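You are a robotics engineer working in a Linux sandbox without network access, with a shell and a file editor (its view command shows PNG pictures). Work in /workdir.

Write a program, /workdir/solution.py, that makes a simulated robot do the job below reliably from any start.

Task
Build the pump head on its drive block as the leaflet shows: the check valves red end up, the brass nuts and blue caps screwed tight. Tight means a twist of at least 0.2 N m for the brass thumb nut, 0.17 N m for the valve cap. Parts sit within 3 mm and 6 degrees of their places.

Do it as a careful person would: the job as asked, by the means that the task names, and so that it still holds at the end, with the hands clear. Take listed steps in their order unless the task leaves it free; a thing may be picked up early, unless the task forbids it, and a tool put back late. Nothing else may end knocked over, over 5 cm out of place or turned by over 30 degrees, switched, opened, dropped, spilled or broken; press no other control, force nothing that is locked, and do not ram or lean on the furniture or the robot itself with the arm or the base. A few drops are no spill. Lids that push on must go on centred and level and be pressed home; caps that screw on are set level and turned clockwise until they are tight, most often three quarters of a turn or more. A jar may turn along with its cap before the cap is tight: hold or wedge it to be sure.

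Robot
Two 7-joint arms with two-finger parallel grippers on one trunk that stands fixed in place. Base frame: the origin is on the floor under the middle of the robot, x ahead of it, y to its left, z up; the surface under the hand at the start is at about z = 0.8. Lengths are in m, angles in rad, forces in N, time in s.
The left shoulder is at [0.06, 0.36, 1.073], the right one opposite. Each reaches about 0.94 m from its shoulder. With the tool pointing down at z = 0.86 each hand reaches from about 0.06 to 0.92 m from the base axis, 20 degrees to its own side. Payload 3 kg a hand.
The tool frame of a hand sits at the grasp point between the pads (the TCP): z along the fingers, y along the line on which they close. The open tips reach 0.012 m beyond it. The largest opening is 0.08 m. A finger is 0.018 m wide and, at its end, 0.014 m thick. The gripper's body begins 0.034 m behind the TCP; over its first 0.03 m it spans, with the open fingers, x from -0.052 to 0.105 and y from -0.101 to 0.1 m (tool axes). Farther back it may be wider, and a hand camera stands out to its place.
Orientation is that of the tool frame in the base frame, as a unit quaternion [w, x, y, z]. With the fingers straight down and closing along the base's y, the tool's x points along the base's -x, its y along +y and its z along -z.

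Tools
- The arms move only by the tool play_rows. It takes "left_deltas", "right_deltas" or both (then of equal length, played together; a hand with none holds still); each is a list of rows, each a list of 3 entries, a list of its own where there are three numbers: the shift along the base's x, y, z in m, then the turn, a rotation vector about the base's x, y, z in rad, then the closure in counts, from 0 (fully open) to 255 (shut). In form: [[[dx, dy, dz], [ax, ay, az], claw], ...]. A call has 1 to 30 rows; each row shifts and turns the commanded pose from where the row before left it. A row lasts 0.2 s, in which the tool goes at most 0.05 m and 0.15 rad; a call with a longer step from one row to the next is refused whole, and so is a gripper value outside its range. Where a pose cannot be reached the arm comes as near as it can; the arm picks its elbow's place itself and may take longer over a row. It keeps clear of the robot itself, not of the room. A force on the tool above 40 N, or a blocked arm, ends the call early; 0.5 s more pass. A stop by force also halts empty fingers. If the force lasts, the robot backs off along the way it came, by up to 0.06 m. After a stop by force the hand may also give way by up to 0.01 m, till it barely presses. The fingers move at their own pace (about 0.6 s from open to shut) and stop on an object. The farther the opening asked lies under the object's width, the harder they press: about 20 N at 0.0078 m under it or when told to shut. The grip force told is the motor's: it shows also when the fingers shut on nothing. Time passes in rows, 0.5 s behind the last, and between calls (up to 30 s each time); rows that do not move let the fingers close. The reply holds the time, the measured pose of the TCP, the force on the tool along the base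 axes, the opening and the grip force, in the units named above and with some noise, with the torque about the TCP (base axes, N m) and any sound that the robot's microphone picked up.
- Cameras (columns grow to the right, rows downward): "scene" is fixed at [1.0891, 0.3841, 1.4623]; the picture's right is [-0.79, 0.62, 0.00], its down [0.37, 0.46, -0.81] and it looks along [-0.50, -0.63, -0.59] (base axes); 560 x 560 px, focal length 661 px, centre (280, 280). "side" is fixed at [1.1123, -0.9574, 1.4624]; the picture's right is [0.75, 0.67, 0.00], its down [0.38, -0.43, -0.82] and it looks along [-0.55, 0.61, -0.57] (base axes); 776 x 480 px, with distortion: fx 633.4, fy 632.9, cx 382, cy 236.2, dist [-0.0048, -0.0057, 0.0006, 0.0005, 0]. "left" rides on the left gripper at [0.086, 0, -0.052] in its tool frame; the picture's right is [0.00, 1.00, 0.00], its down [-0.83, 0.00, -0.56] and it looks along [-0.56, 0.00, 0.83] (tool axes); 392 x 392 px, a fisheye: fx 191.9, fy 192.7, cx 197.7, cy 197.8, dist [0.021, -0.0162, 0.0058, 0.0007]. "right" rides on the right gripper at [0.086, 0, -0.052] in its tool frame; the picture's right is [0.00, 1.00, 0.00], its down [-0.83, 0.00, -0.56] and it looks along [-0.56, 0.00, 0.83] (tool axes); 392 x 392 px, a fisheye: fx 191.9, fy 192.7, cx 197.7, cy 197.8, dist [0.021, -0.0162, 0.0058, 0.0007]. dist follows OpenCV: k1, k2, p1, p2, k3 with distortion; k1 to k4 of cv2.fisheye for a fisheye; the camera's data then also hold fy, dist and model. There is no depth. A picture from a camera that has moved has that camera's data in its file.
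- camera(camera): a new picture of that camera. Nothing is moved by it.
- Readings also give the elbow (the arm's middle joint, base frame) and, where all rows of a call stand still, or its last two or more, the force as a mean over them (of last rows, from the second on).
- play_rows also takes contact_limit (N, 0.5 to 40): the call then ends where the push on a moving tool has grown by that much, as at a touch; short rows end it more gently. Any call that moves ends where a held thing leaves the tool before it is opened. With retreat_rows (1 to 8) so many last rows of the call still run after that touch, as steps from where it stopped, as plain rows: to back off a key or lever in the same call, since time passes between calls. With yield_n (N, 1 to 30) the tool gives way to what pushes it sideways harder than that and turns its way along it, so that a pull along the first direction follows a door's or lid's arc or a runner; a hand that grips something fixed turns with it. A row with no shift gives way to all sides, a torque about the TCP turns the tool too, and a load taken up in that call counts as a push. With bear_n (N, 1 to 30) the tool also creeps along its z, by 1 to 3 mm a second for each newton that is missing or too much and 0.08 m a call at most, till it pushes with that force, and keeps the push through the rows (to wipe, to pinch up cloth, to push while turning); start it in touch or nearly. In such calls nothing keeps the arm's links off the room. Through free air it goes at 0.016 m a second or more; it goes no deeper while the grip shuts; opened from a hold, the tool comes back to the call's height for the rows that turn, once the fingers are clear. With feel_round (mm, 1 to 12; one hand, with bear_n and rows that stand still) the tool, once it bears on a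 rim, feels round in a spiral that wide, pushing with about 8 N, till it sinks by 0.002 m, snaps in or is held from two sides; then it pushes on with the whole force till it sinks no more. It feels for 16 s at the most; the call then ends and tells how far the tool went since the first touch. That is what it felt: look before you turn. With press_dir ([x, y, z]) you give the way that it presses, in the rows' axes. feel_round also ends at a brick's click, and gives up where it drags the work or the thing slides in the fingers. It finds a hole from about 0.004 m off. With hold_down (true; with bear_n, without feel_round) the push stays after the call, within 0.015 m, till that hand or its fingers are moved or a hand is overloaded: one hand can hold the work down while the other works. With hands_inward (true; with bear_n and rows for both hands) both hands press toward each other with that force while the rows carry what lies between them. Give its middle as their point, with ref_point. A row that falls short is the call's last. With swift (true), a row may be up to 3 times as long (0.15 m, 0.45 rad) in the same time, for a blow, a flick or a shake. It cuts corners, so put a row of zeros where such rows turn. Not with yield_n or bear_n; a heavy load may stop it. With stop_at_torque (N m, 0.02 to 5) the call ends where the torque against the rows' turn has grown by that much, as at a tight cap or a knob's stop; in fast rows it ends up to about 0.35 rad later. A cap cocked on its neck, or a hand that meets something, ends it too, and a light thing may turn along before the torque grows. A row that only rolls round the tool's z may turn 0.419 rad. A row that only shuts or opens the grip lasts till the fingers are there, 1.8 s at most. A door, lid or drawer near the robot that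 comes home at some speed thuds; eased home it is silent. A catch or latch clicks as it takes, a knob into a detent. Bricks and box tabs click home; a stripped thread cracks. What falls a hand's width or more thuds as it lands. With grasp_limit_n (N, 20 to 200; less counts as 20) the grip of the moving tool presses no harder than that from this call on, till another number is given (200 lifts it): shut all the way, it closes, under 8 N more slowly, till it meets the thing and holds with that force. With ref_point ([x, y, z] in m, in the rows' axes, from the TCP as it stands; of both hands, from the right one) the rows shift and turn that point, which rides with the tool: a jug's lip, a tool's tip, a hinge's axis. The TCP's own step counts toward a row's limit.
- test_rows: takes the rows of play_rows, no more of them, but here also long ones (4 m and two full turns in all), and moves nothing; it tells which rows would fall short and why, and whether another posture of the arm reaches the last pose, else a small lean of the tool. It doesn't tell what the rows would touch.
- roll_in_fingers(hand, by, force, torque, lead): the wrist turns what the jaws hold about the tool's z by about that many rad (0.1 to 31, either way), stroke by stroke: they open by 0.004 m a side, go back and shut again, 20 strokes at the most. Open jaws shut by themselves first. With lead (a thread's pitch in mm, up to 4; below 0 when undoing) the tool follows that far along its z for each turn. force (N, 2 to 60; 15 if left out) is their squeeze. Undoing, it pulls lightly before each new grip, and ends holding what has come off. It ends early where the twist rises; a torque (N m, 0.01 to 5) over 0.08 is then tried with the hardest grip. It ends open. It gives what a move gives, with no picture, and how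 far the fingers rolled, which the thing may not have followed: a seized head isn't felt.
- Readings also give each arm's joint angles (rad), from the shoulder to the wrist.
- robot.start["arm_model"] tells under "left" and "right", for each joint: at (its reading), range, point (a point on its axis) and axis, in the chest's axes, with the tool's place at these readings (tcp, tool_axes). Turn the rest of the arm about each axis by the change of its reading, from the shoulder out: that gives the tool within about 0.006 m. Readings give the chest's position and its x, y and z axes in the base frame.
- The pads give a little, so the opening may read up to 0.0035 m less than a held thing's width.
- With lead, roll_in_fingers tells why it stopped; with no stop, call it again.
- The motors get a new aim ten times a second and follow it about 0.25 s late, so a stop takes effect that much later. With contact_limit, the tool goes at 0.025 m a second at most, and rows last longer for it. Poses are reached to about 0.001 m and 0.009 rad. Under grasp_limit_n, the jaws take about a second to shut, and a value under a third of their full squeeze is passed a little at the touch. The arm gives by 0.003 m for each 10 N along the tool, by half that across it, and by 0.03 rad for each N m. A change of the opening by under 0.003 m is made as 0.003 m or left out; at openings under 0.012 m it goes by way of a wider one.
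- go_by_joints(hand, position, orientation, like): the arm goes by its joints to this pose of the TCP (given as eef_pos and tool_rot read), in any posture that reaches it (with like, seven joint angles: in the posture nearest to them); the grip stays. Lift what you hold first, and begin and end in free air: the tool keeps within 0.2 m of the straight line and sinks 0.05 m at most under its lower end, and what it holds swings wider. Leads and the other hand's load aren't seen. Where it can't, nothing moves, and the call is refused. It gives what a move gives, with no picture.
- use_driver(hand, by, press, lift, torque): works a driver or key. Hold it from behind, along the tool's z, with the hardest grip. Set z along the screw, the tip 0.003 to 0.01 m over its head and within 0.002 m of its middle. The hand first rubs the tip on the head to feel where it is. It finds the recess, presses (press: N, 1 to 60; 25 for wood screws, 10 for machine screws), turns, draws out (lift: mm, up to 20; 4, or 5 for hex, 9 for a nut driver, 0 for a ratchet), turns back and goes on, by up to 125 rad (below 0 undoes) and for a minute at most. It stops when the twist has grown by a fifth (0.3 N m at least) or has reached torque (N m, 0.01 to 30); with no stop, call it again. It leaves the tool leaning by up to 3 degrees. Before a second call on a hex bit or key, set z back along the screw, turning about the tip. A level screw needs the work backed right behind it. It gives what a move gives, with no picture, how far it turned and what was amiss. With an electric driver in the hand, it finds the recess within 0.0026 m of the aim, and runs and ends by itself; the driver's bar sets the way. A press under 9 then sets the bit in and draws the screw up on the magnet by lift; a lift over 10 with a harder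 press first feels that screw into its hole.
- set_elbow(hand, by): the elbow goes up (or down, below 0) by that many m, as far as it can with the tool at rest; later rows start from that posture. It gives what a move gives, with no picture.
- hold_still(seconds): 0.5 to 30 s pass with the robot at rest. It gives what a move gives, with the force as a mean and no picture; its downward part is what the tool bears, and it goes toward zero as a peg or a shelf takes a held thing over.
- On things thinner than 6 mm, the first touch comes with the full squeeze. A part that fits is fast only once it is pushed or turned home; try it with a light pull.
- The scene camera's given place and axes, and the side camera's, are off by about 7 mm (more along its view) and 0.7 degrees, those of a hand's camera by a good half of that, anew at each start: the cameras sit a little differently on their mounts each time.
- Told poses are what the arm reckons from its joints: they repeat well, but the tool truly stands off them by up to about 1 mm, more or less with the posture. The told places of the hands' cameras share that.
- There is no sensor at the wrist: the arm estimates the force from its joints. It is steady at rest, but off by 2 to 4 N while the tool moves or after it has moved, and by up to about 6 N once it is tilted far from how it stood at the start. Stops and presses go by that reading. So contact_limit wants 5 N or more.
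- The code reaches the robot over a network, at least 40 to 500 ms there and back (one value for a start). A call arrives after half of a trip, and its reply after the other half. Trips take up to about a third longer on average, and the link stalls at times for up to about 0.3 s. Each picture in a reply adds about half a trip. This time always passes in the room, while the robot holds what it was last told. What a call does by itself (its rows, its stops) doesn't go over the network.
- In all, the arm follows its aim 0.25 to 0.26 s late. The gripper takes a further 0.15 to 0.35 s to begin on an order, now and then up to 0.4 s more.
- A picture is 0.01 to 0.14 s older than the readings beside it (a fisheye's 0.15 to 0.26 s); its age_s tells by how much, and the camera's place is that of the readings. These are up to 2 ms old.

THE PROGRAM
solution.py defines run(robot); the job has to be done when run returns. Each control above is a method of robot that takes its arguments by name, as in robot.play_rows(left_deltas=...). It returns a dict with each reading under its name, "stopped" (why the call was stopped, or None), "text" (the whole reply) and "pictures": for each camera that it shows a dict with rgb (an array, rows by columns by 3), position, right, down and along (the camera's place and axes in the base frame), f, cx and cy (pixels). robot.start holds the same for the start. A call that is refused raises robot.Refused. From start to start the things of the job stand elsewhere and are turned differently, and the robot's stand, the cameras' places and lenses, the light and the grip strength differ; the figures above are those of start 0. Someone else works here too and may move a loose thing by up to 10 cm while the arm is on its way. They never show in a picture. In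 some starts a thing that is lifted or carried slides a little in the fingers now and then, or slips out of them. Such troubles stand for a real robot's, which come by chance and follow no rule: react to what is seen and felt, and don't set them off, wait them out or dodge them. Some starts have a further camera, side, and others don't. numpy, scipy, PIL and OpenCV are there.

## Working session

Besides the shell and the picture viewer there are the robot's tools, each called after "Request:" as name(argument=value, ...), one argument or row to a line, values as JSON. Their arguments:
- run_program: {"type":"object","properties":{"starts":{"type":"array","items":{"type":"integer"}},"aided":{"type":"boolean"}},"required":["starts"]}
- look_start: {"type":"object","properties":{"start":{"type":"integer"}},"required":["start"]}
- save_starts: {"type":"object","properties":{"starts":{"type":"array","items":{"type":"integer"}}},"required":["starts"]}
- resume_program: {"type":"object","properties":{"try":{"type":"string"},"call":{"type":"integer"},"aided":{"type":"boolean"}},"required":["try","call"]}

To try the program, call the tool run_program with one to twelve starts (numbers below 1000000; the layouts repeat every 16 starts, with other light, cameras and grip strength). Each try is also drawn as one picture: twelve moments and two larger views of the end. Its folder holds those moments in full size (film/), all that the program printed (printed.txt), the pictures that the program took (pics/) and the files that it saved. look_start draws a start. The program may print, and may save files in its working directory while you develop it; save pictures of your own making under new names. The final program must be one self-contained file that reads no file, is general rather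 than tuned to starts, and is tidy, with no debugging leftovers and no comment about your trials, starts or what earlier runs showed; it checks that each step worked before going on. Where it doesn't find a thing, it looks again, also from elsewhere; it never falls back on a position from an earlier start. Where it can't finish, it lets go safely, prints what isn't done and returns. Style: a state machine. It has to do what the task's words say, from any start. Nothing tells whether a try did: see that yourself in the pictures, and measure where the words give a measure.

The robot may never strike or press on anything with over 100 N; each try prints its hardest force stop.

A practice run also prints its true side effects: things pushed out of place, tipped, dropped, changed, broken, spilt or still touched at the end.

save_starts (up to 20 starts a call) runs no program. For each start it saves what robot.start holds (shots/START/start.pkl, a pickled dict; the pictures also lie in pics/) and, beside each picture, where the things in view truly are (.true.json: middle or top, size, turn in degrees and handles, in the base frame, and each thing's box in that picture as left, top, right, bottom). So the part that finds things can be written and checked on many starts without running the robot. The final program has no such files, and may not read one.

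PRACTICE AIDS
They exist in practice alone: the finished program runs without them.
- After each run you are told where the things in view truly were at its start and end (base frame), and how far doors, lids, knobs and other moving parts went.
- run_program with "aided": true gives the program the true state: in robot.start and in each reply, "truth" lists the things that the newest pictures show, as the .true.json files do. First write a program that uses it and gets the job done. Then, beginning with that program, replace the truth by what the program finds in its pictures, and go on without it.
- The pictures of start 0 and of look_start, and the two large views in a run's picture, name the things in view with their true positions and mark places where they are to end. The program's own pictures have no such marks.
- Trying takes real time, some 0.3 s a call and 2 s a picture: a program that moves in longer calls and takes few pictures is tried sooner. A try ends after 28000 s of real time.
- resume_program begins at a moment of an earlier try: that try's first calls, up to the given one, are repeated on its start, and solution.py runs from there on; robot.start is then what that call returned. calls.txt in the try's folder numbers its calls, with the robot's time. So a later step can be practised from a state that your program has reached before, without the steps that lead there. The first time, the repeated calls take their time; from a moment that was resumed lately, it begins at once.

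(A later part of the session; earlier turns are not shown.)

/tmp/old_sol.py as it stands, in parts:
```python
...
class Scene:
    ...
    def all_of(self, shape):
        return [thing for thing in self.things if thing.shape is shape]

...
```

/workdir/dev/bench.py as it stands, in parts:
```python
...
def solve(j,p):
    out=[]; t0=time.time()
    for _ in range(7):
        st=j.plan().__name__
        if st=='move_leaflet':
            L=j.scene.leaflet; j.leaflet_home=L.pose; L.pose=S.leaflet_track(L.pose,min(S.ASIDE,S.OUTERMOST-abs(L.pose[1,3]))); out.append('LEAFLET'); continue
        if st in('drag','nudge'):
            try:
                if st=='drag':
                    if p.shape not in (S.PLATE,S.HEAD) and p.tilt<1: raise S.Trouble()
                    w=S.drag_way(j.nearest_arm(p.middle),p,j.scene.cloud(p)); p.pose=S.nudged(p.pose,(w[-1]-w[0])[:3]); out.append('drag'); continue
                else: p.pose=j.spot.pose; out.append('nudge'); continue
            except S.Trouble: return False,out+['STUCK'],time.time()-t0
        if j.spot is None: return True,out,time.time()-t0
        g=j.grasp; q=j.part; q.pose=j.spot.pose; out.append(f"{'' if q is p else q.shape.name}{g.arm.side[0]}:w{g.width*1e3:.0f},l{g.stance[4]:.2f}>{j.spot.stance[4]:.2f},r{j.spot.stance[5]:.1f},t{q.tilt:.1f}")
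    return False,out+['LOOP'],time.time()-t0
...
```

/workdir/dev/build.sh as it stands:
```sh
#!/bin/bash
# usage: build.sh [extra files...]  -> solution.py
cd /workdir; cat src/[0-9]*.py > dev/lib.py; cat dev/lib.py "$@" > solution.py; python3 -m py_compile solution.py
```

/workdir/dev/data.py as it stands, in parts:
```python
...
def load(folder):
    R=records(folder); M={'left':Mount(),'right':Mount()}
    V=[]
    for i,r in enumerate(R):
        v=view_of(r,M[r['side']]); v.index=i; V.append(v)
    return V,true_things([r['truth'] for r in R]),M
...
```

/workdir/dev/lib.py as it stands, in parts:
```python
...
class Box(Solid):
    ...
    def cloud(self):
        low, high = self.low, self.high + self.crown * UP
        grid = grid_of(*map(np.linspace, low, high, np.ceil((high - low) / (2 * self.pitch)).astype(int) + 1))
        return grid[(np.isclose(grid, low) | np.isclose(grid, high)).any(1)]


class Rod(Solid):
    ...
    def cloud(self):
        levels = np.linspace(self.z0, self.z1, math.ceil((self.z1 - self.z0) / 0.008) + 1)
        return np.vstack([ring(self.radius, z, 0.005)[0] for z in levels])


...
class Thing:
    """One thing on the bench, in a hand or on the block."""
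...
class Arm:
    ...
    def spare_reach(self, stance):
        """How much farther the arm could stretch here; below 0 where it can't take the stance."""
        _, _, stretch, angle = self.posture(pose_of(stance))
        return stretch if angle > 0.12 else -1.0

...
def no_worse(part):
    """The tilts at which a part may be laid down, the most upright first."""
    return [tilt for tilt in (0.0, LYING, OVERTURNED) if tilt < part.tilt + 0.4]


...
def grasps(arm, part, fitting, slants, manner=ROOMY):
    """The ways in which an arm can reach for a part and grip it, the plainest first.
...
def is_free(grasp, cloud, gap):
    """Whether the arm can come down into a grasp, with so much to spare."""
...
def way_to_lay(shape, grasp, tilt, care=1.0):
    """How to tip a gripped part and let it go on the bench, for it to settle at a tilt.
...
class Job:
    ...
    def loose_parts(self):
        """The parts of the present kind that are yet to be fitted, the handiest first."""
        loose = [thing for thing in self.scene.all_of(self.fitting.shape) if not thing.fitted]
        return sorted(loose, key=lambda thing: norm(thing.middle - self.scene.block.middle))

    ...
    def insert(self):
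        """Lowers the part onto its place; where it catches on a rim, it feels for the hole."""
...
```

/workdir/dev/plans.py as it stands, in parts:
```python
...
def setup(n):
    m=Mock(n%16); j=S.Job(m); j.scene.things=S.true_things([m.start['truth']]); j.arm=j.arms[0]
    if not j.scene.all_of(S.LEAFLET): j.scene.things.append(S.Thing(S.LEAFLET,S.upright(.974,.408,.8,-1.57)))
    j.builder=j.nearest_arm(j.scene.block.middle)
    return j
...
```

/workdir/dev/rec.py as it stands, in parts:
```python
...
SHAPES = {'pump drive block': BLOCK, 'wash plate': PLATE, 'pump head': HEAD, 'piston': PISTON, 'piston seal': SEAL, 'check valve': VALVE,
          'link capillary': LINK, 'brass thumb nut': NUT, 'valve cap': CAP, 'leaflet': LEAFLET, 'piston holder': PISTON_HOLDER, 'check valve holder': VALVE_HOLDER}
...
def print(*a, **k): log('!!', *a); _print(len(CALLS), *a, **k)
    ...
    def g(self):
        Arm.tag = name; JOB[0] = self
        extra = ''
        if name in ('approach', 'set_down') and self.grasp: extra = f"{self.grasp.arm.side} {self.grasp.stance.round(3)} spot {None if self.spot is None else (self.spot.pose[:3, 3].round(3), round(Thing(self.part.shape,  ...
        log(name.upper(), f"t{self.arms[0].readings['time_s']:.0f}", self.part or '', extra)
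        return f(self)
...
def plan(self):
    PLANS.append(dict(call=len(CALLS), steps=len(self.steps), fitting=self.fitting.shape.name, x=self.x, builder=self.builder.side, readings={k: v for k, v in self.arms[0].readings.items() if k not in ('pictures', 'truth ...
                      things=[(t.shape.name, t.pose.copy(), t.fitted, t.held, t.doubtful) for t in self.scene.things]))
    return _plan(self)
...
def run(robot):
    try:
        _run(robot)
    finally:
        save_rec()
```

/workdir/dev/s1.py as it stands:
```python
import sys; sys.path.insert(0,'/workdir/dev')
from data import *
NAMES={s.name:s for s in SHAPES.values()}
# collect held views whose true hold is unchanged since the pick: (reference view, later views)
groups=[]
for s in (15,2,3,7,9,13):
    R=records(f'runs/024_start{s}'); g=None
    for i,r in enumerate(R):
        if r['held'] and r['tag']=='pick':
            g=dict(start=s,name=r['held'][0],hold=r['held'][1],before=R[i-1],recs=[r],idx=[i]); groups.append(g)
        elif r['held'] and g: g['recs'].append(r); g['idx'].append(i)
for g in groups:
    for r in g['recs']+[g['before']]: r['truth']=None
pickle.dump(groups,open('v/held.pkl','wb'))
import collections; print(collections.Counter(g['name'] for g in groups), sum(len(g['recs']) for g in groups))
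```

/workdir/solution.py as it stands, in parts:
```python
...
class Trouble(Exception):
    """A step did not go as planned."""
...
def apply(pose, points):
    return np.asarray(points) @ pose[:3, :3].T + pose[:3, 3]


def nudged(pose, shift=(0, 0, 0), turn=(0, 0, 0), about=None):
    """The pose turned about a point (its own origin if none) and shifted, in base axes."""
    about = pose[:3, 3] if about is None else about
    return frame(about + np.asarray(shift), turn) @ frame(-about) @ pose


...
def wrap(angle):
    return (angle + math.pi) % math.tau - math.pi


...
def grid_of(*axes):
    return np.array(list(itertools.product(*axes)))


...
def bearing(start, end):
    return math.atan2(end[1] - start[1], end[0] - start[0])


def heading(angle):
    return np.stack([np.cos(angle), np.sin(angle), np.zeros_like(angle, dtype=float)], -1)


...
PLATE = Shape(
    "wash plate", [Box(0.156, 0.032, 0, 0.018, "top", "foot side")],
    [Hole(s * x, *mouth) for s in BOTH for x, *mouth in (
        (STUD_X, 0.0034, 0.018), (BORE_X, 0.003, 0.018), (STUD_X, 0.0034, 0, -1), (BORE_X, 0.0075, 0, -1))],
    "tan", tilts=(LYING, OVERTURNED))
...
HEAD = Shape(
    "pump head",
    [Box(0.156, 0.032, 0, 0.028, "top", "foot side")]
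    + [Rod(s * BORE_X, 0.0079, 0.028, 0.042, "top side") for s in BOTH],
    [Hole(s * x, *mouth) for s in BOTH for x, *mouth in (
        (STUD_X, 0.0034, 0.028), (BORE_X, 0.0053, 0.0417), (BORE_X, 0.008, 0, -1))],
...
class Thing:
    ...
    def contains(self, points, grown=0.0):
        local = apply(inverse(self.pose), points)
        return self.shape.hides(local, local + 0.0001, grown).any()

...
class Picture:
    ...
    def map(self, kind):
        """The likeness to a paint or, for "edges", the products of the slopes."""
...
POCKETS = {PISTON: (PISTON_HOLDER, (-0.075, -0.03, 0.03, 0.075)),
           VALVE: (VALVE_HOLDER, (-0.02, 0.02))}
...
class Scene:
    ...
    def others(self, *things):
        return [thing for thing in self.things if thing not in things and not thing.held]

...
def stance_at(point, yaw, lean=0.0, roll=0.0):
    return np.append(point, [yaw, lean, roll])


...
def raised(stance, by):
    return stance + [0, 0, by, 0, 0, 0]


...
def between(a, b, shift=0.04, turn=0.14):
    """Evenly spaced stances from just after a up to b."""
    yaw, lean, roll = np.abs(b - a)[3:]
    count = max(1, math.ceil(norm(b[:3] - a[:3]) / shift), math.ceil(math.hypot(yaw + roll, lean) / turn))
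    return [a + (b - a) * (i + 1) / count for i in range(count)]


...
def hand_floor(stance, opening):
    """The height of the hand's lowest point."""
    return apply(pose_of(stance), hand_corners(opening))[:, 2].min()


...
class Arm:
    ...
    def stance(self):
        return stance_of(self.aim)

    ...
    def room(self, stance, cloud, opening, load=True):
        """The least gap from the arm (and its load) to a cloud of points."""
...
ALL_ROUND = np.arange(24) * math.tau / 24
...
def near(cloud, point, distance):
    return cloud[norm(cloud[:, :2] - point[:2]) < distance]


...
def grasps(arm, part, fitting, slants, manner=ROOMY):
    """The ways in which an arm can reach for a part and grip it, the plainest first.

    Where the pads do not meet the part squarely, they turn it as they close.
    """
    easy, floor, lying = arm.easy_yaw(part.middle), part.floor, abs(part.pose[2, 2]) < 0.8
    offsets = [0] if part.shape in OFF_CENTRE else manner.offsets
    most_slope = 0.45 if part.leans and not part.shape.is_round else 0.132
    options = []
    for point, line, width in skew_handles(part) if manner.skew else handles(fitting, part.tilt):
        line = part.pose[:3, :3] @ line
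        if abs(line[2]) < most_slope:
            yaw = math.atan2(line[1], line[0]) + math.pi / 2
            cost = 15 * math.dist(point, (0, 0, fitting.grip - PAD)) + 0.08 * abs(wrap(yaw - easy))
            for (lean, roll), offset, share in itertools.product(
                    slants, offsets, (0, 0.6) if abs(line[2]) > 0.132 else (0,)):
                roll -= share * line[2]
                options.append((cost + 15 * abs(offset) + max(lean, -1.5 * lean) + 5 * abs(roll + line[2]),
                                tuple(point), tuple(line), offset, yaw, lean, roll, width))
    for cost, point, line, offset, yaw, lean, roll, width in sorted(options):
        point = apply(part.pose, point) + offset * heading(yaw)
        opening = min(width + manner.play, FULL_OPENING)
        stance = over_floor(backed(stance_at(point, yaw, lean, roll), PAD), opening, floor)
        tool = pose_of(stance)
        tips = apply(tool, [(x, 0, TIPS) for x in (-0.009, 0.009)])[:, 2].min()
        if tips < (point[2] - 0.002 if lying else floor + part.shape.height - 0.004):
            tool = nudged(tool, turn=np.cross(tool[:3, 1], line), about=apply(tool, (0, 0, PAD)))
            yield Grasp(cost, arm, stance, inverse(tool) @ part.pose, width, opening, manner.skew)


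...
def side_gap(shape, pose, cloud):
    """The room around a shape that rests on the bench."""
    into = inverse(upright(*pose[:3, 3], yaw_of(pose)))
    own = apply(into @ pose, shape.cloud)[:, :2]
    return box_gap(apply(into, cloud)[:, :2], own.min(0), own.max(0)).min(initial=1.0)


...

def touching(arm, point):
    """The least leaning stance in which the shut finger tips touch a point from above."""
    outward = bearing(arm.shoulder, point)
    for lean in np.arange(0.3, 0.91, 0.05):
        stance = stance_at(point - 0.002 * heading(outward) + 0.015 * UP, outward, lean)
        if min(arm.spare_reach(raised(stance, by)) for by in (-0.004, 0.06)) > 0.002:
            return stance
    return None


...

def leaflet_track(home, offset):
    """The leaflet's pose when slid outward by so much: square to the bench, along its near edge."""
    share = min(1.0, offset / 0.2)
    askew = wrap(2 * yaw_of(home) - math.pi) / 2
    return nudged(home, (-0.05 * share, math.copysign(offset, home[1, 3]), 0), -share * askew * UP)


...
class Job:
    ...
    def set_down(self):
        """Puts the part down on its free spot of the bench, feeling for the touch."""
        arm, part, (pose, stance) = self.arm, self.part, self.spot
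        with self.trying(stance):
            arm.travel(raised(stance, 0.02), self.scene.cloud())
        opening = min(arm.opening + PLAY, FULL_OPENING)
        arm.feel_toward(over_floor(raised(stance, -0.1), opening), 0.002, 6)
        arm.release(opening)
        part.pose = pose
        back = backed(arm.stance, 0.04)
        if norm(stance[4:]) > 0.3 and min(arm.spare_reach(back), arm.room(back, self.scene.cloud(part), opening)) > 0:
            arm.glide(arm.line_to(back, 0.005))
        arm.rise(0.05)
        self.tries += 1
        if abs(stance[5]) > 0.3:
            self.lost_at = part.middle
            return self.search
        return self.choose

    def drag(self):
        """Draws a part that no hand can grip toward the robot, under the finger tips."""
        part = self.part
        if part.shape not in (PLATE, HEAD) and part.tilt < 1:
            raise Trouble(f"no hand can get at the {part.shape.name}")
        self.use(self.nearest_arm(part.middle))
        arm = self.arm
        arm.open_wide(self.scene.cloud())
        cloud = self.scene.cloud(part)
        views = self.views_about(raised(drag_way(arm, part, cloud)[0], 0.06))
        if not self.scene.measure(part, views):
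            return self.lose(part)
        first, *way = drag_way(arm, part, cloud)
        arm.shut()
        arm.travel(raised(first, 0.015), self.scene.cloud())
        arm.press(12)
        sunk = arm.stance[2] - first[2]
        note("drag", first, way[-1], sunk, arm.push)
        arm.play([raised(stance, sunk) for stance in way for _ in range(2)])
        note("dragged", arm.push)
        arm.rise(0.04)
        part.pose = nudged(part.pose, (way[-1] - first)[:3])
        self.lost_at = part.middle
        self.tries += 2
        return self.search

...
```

View /workdir/v/a.png

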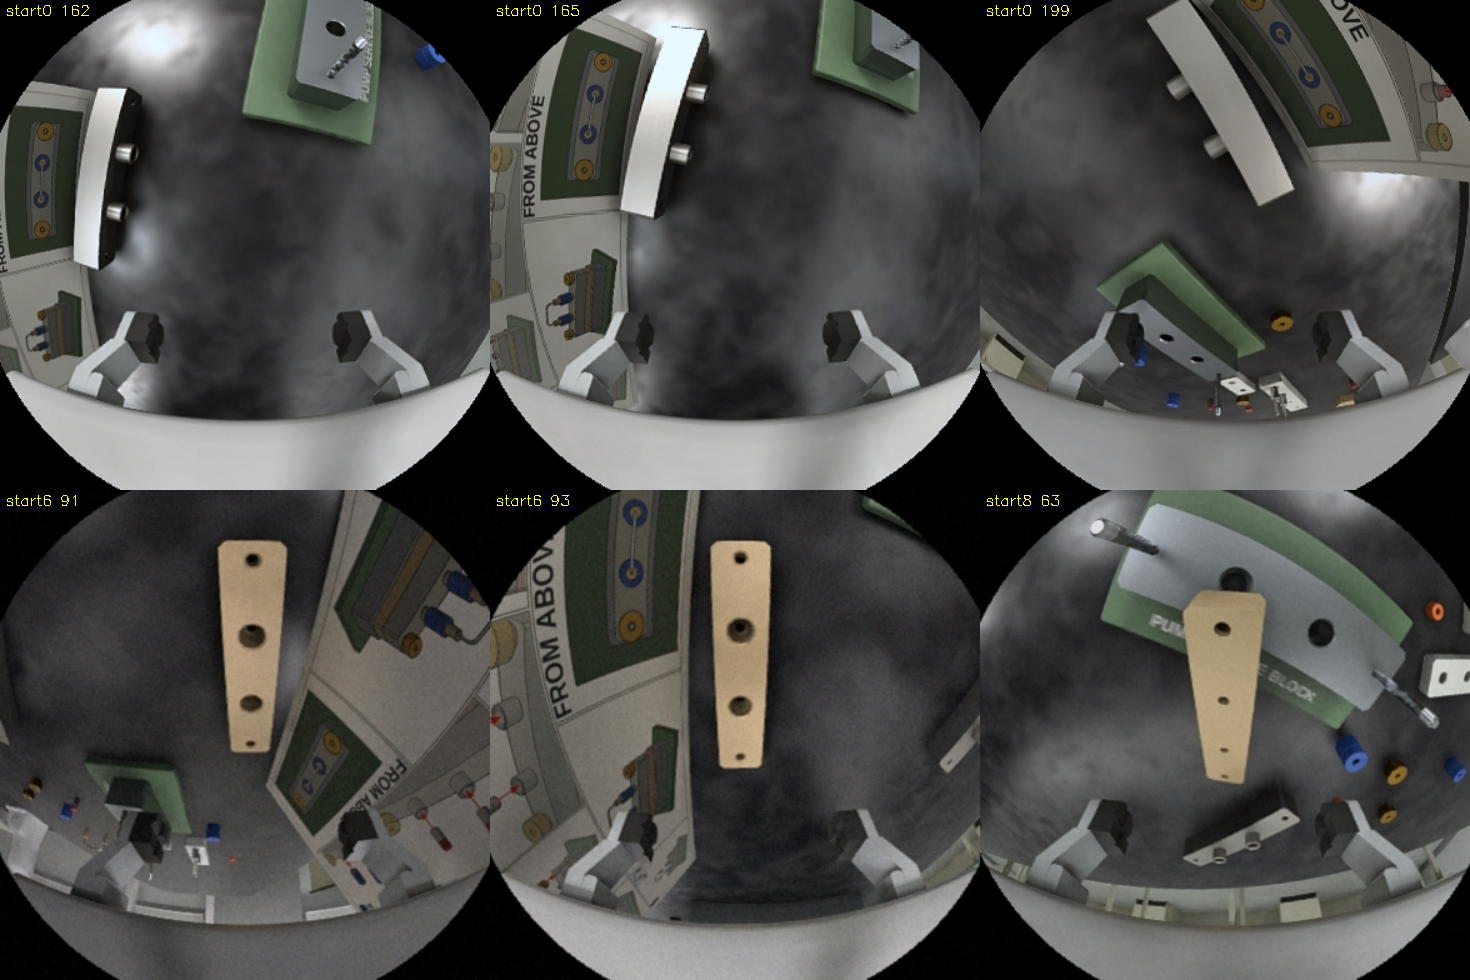

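```bash
cd /workdir; export OMP_NUM_THREADS=1; dev/build.sh dev/rec.py; grep -l moments dev/*.py; cat > dev/replan.py <<'E'
"""replays a recorded plan moment: replan.py RUN CALL"""
import sys,pickle; sys.path.insert(0,'/workdir/dev')
from plans import *
np.set_printoptions(precision=3,suppress=True,linewidth=200)
def moment(run,call):
    P=[p for p in pickle.load(open(f'/workdir/runs/{run}/moments.pkl','rb'))[1] if p['call']<=call][-1]
    j=setup(int(run.split('start')[1])); sh={s.name:s for s in S.SHAPES.values()}; sh['valve holder']=S.VALVE_HOLDER
    j.scene.things=[]
    for n,pose,fitted,held,d in P['things']:
        t=S.Thing(sh[n],pose); t.fitted=fitted; j.scene.things.append(t)
    j.builder=j.arm=[a for a in j.arms if a.side==P['builder']][0]; j.arms[0].readings.update(P['readings'])
    j.fitting=[f for f in S.FITTINGS if f.shape.name==P['fitting']][0]; j.x=P['x']; j.part=j.loose_parts()[0]
    return j
if __name__=='__main__':
    j=moment(sys.argv[1],int(sys.argv[2])); p=j.part; cloud=j.scene.cloud(); print(p.middle,p.tilt,p.leans)
    for arm in j.arms:
        for m in (S.ROOMY,S.SNUG,S.SKEW):
            G=list(S.grasps(arm,p,j.fitting,S.SLANTS if p.tilt<.05 else S.LEANING,m)); F=[g for g in G if S.is_free(g,cloud,m.gap)]
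            print(arm.side,m.gap,len(G),'reach',sum(arm.spare_reach(g.stance)>0 for g in G),'free',len(F),'layable',[sum(S.way_to_lay(p.shape,g,t) is not None for g in F) for t in S.no_worse(p)],[g.stance for g in F[:2]])
    t=time.time(); print(j.plan().__name__,time.time()-t)
E
python dev/replan.py 040_start8 193; python dev/replan.py 040_start6 254
```

```text
dev/f7.py
dev/rec.py
[ 0.649 -0.206  0.839] 0.4037919504060026 True
left 0.003 0 reach 0 free 0 layable [0] []
left 0.0008 0 reach 0 free 0 layable [0] []
left 0.0015 0 reach 0 free 0 layable [0] []
right 0.003 0 reach 0 free 0 layable [0] []
right 0.0008 0 reach 0 free 0 layable [0] []
right 0.0015 0 reach 0 free 0 layable [0] []
move_leaflet 0.16521763801574707
[0.843 0.354 0.809] 3.141592653589793 False
left 0.003 182 reach 147 free 0 layable [0, 0, 0] []
left 0.0008 182 reach 147 free 0 layable [0, 0, 0] []
left 0.0015 52 reach 39 free 0 layable [0, 0, 0] []
right 0.003 182 reach 0 free 0 layable [0, 0, 0] []
right 0.0008 182 reach 0 free 0 layable [0, 0, 0] []
right 0.0015 52 reach 0 free 0 layable [0, 0, 0] []
drag 3.52801251411438
```

```bash
cd /workdir; export OMP_NUM_THREADS=1; cp -r src old/v40; cat > /tmp/e.py <<'E'
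import sys; sys.path.insert(0,'/workdir/dev'); from ed import *
sub(PL,"        if tips < (point[2] - 0.002 if lying else floor + part.shape.height - 0.004):\n",
       "        if tips < point[2] - 0.002 or (not lying and tips < floor + part.shape.height - 0.004):\n")
between(PL,"def touching(arm, point):","def leaflet_track(",'''def tracks(part, toward, cloud):
    """The straight ways on which a part can slide into the open, those toward a point first."""
    cloud = near(cloud[cloud[:, 2] > part.floor + 0.002], part.middle, 0.25)
    options = []
    for length, turn in grid_of((0.09, 0.07, 0.05), wrap(ALL_ROUND)):
        shifts = np.linspace(0, length, 10)[:, None] * heading(bearing(part.middle, toward) + turn)
        gaps = [side_gap(part.shape, nudged(part.pose, shift), cloud) for shift in shifts]
        if min(gaps) > min(gaps[0] - 0.001, 0.012) and gaps[-1] > 0.012:
            options.append((abs(turn) - 10 * length - 30 * min(gaps[-1], 0.06), shifts))
    return [shifts for _, shifts in sorted(options, key=lambda option: option[0])]


def drag_way(arm, part, cloud):
    """The stances in which the shut finger tips draw a part along by its top."""
    body = part.shape.solids[0]
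    points = apply(part.pose @ body.place, body.cloud())
    top = np.append(points.mean(0)[:2], points[:, 2].max())
    outward = bearing(arm.shoulder, top)

    def is_open(stance):
        return (min(arm.spare_reach(raised(stance, by)) for by in (-0.004, 0.06)) > 0.002
                and min(arm.room(raised(stance, by), cloud, 0.0) for by in (0, 0.03)) > 0.003)

    stances = (stance_at(top + beyond * heading(outward + turn), outward + turn, lean) for turn, lean, beyond in
               grid_of(sorted(wrap(ALL_ROUND), key=abs), np.arange(0.3, 0.91, 0.1), (0.004, -0.002, 0.008)))
    firsts = list(filter(is_open, (raised(stance, top[2] - hand_floor(stance, 0.0)) for stance in stances)))
    for shifts, first in itertools.product(tracks(part, arm.shoulder, cloud), firsts):
        way = first + np.pad(shifts, ((0, 0), (0, 3)))
        if all(map(is_open, way[::-1])):
            return way
    raise Trouble(f"the {part.shape.name} cannot be drawn into the open")


''')
sub(J,'''        """Draws a part that no hand can grip toward the robot, under the finger tips."""
        part = self.part
        if part.shape not in (PLATE, HEAD) and part.tilt < 1:
''','''        """Draws a part that no hand can grip nearer or into the open, under the finger tips."""
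        part = self.part
        if part.shape in POCKETS and part.tilt < 1:
''')
sub(J,'''        if abs(stance[5]) > 0.3:
            self.lost_at = part.middle
''','''        if abs(stance[5]) > 0.3:
            self.lost_at, part.doubtful = part.middle, True
''')
sub('dev/bench.py',"if p.shape not in (S.PLATE,S.HEAD) and p.tilt<1: raise S.Trouble()","if p.shape in S.POCKETS and p.tilt<1: raise S.Trouble()")
sub('dev/bench.py',"p.pose=S.nudged(p.pose,(w[-1]-w[0])[:3]); out.append('drag'); continue","p.pose=S.nudged(p.pose,(w[-1]-w[0])[:3]); out.append(f'drag{((w[-1]-w[0])[:2]*100).round()}l{w[0][4]:.1f}'); q=p.cloud()[:,:2].mean(0)\n                    if p.floor>S.BENCH+.003 and not any(o.contains(p.middle*[[1,1,0]]+(p.floor-.004)*S.UP) for o in j.scene.others(p)): p.pose=S.nudged(p.pose,(S.BENCH-p.floor)*S.UP)\n                    continue")
E
python /tmp/e.py; dev/build.sh dev/rec.py; cp solution.py /tmp/s1.py; python dev/replan.py 040_start8 193 | tail -4; cat > /tmp/t.py <<'E'
import sys; sys.path.insert(0,'/workdir/dev')
from replan import *
j=moment('040_start6',254); t=time.time(); w=S.drag_way(j.arms[0],j.part,j.scene.cloud(j.part)); print(w[0],w[-1],time.time()-t)
E
python /tmp/t.py; timeout 200 python dev/plans.py 2 3 9 11 13 | cut -c1-400
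SOL=/tmp/s1.py nohup python dev/bench.py 1000 400 > /tmp/b2.txt 2>&1 &
```

```text
right 0.003 416 reach 329 free 183 layable [183] [array([ 0.65 , -0.208,  0.852,  2.902,  0.   , -0.093]), array([ 0.65 , -0.208,  0.852, -0.24 ,  0.   ,  0.093])]
right 0.0008 416 reach 329 free 195 layable [195] [array([ 0.65 , -0.208,  0.852,  2.902,  0.   , -0.093]), array([ 0.65 , -0.208,  0.852, -0.24 ,  0.   ,  0.093])]
right 0.0015 60 reach 45 free 24 layable [24] [array([ 0.649, -0.206,  0.846,  2.88 ,  0.   ,  0.   ]), array([ 0.649, -0.206,  0.846, -0.262,  0.   ,  0.   ])]
approach 0.6754786968231201
[ 0.847  0.354  0.832 -0.007  0.3    0.   ] [ 0.761  0.378  0.832 -0.007  0.3    0.   ] 0.8829047679901123
2 8s LEAFLET for plate(0.94,-0.44,r0.89) 4s [ 0.47 -0.28  0.89 -2.53  0.95  1.03]; **plate(0.94,-0.44,r0.89) 4s drag; BACK [ 0.42 -0.68  0.89 -2.51  0.95  1.03]
3 8s LEAFLET for plate(0.93,-0.28,r0.88) 5s [ 0.46 -0.17  0.92  0.63 -0.95 -1.03]; plate(0.93,-0.28,r0.88) r l0.48->(0.80,-0.36); seal(0.89,-0.02,r0.89) r l0.58->(0.72,0.00); seal(0.73,0.18,r0.69) l l0.00->(0.70,0.06); nut(0.86,-0.19,r0.82) r l-0.20->(0.80,-0.18); valve(0.85,0.06,r0.84) l l-0.20->(0.74,0.00); capillary(0.67,0.14,r0.65) r l0.00->(0.68,0.08); BACK [ 0.41 -0.57  0.92  0.63 -0.95 -1.0
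9 25s plate(0.59,-0.46,r0.54) r l0.00 ROLL-0.12->(0.74,-0.44); seal(0.85,0.14,r0.82) l l-0.20->(0.74,-0.02); nut(0.56,-0.21,r0.52) r l0.20->(0.58,-0.18); LEAFLET for nut(0.92,-0.18,r0.88) 22s [ 0.46 -0.23  0.92  0.63 -0.95 -1.03]; nut(0.92,-0.18,r0.88) r l-0.53->(0.82,-0.28); valve(0.87,0.02,r0.88) r l0.70->(0.76,-0.04); BACK [ 0.41 -0.63  0.92  0.63 -0.95 -1.03]
11 3s seal(0.79,-0.04,r0.80) direct l0.20; seal(0.68,0.20,r0.64) l l0.00->(0.52,0.24); head(0.83,-0.11,r0.81) r l0.35->(0.80,-0.16); valve(0.74,0.03,r0.76) direct l-0.20; capillary(0.88,-0.04,r0.88) 2s l l0.48->(0.76,-0.04)
13 4s seal(0.74,0.27,r0.69) l l0.00->(0.68,0.08); cap(0.79,-0.05,r0.79) r l-0.20->(0.76,-0.04); cap(0.86,0.17,r0.83) l l-0.20->(0.70,0.06); capillary(0.68,0.26,r0.63) 2s l l0.00->(0.66,0.12)
```

```bash
cd /workdir; export OMP_NUM_THREADS=1; cat > /tmp/t.py <<'E'
import sys; sys.path.insert(0,'/workdir/dev')
from replan import *
for n in (2,3):
    j=setup(n); L=j.scene.leaflet; L.pose=S.leaflet_track(L.pose,min(S.ASIDE,S.OUTERMOST-abs(L.pose[1,3]))); p=j.scene.all_of(S.PLATE)[0]
    t=time.time(); w=S.drag_way(j.arms[1],p,j.scene.cloud(p)); print(p.middle,w[0],w[-1],time.time()-t)
E
python /tmp/t.py; SOL=/tmp/old_sol.py python /tmp/t.py
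```

```text
[ 0.944 -0.438  0.809] [ 0.942 -0.438  0.833 -0.088  0.5    0.   ] [ 0.872 -0.432  0.833 -0.088  0.5    0.   ] 0.22462916374206543
[ 0.933 -0.281  0.809] [ 0.937 -0.281  0.833  0.09   0.5    0.   ] [ 0.863 -0.332  0.833  0.09   0.5    0.   ] 0.2797105312347412
[ 0.944 -0.438  0.809] [ 0.95  -0.439  0.833 -0.088  0.6    0.   ] [ 0.86  -0.431  0.833 -0.088  0.3    0.   ] 0.0169064998626709
[ 0.933 -0.281  0.809] [ 0.939 -0.28   0.833  0.09   0.5    0.   ] [ 0.856 -0.315  0.833  0.057  0.3    0.   ] 0.030536651611328125
```

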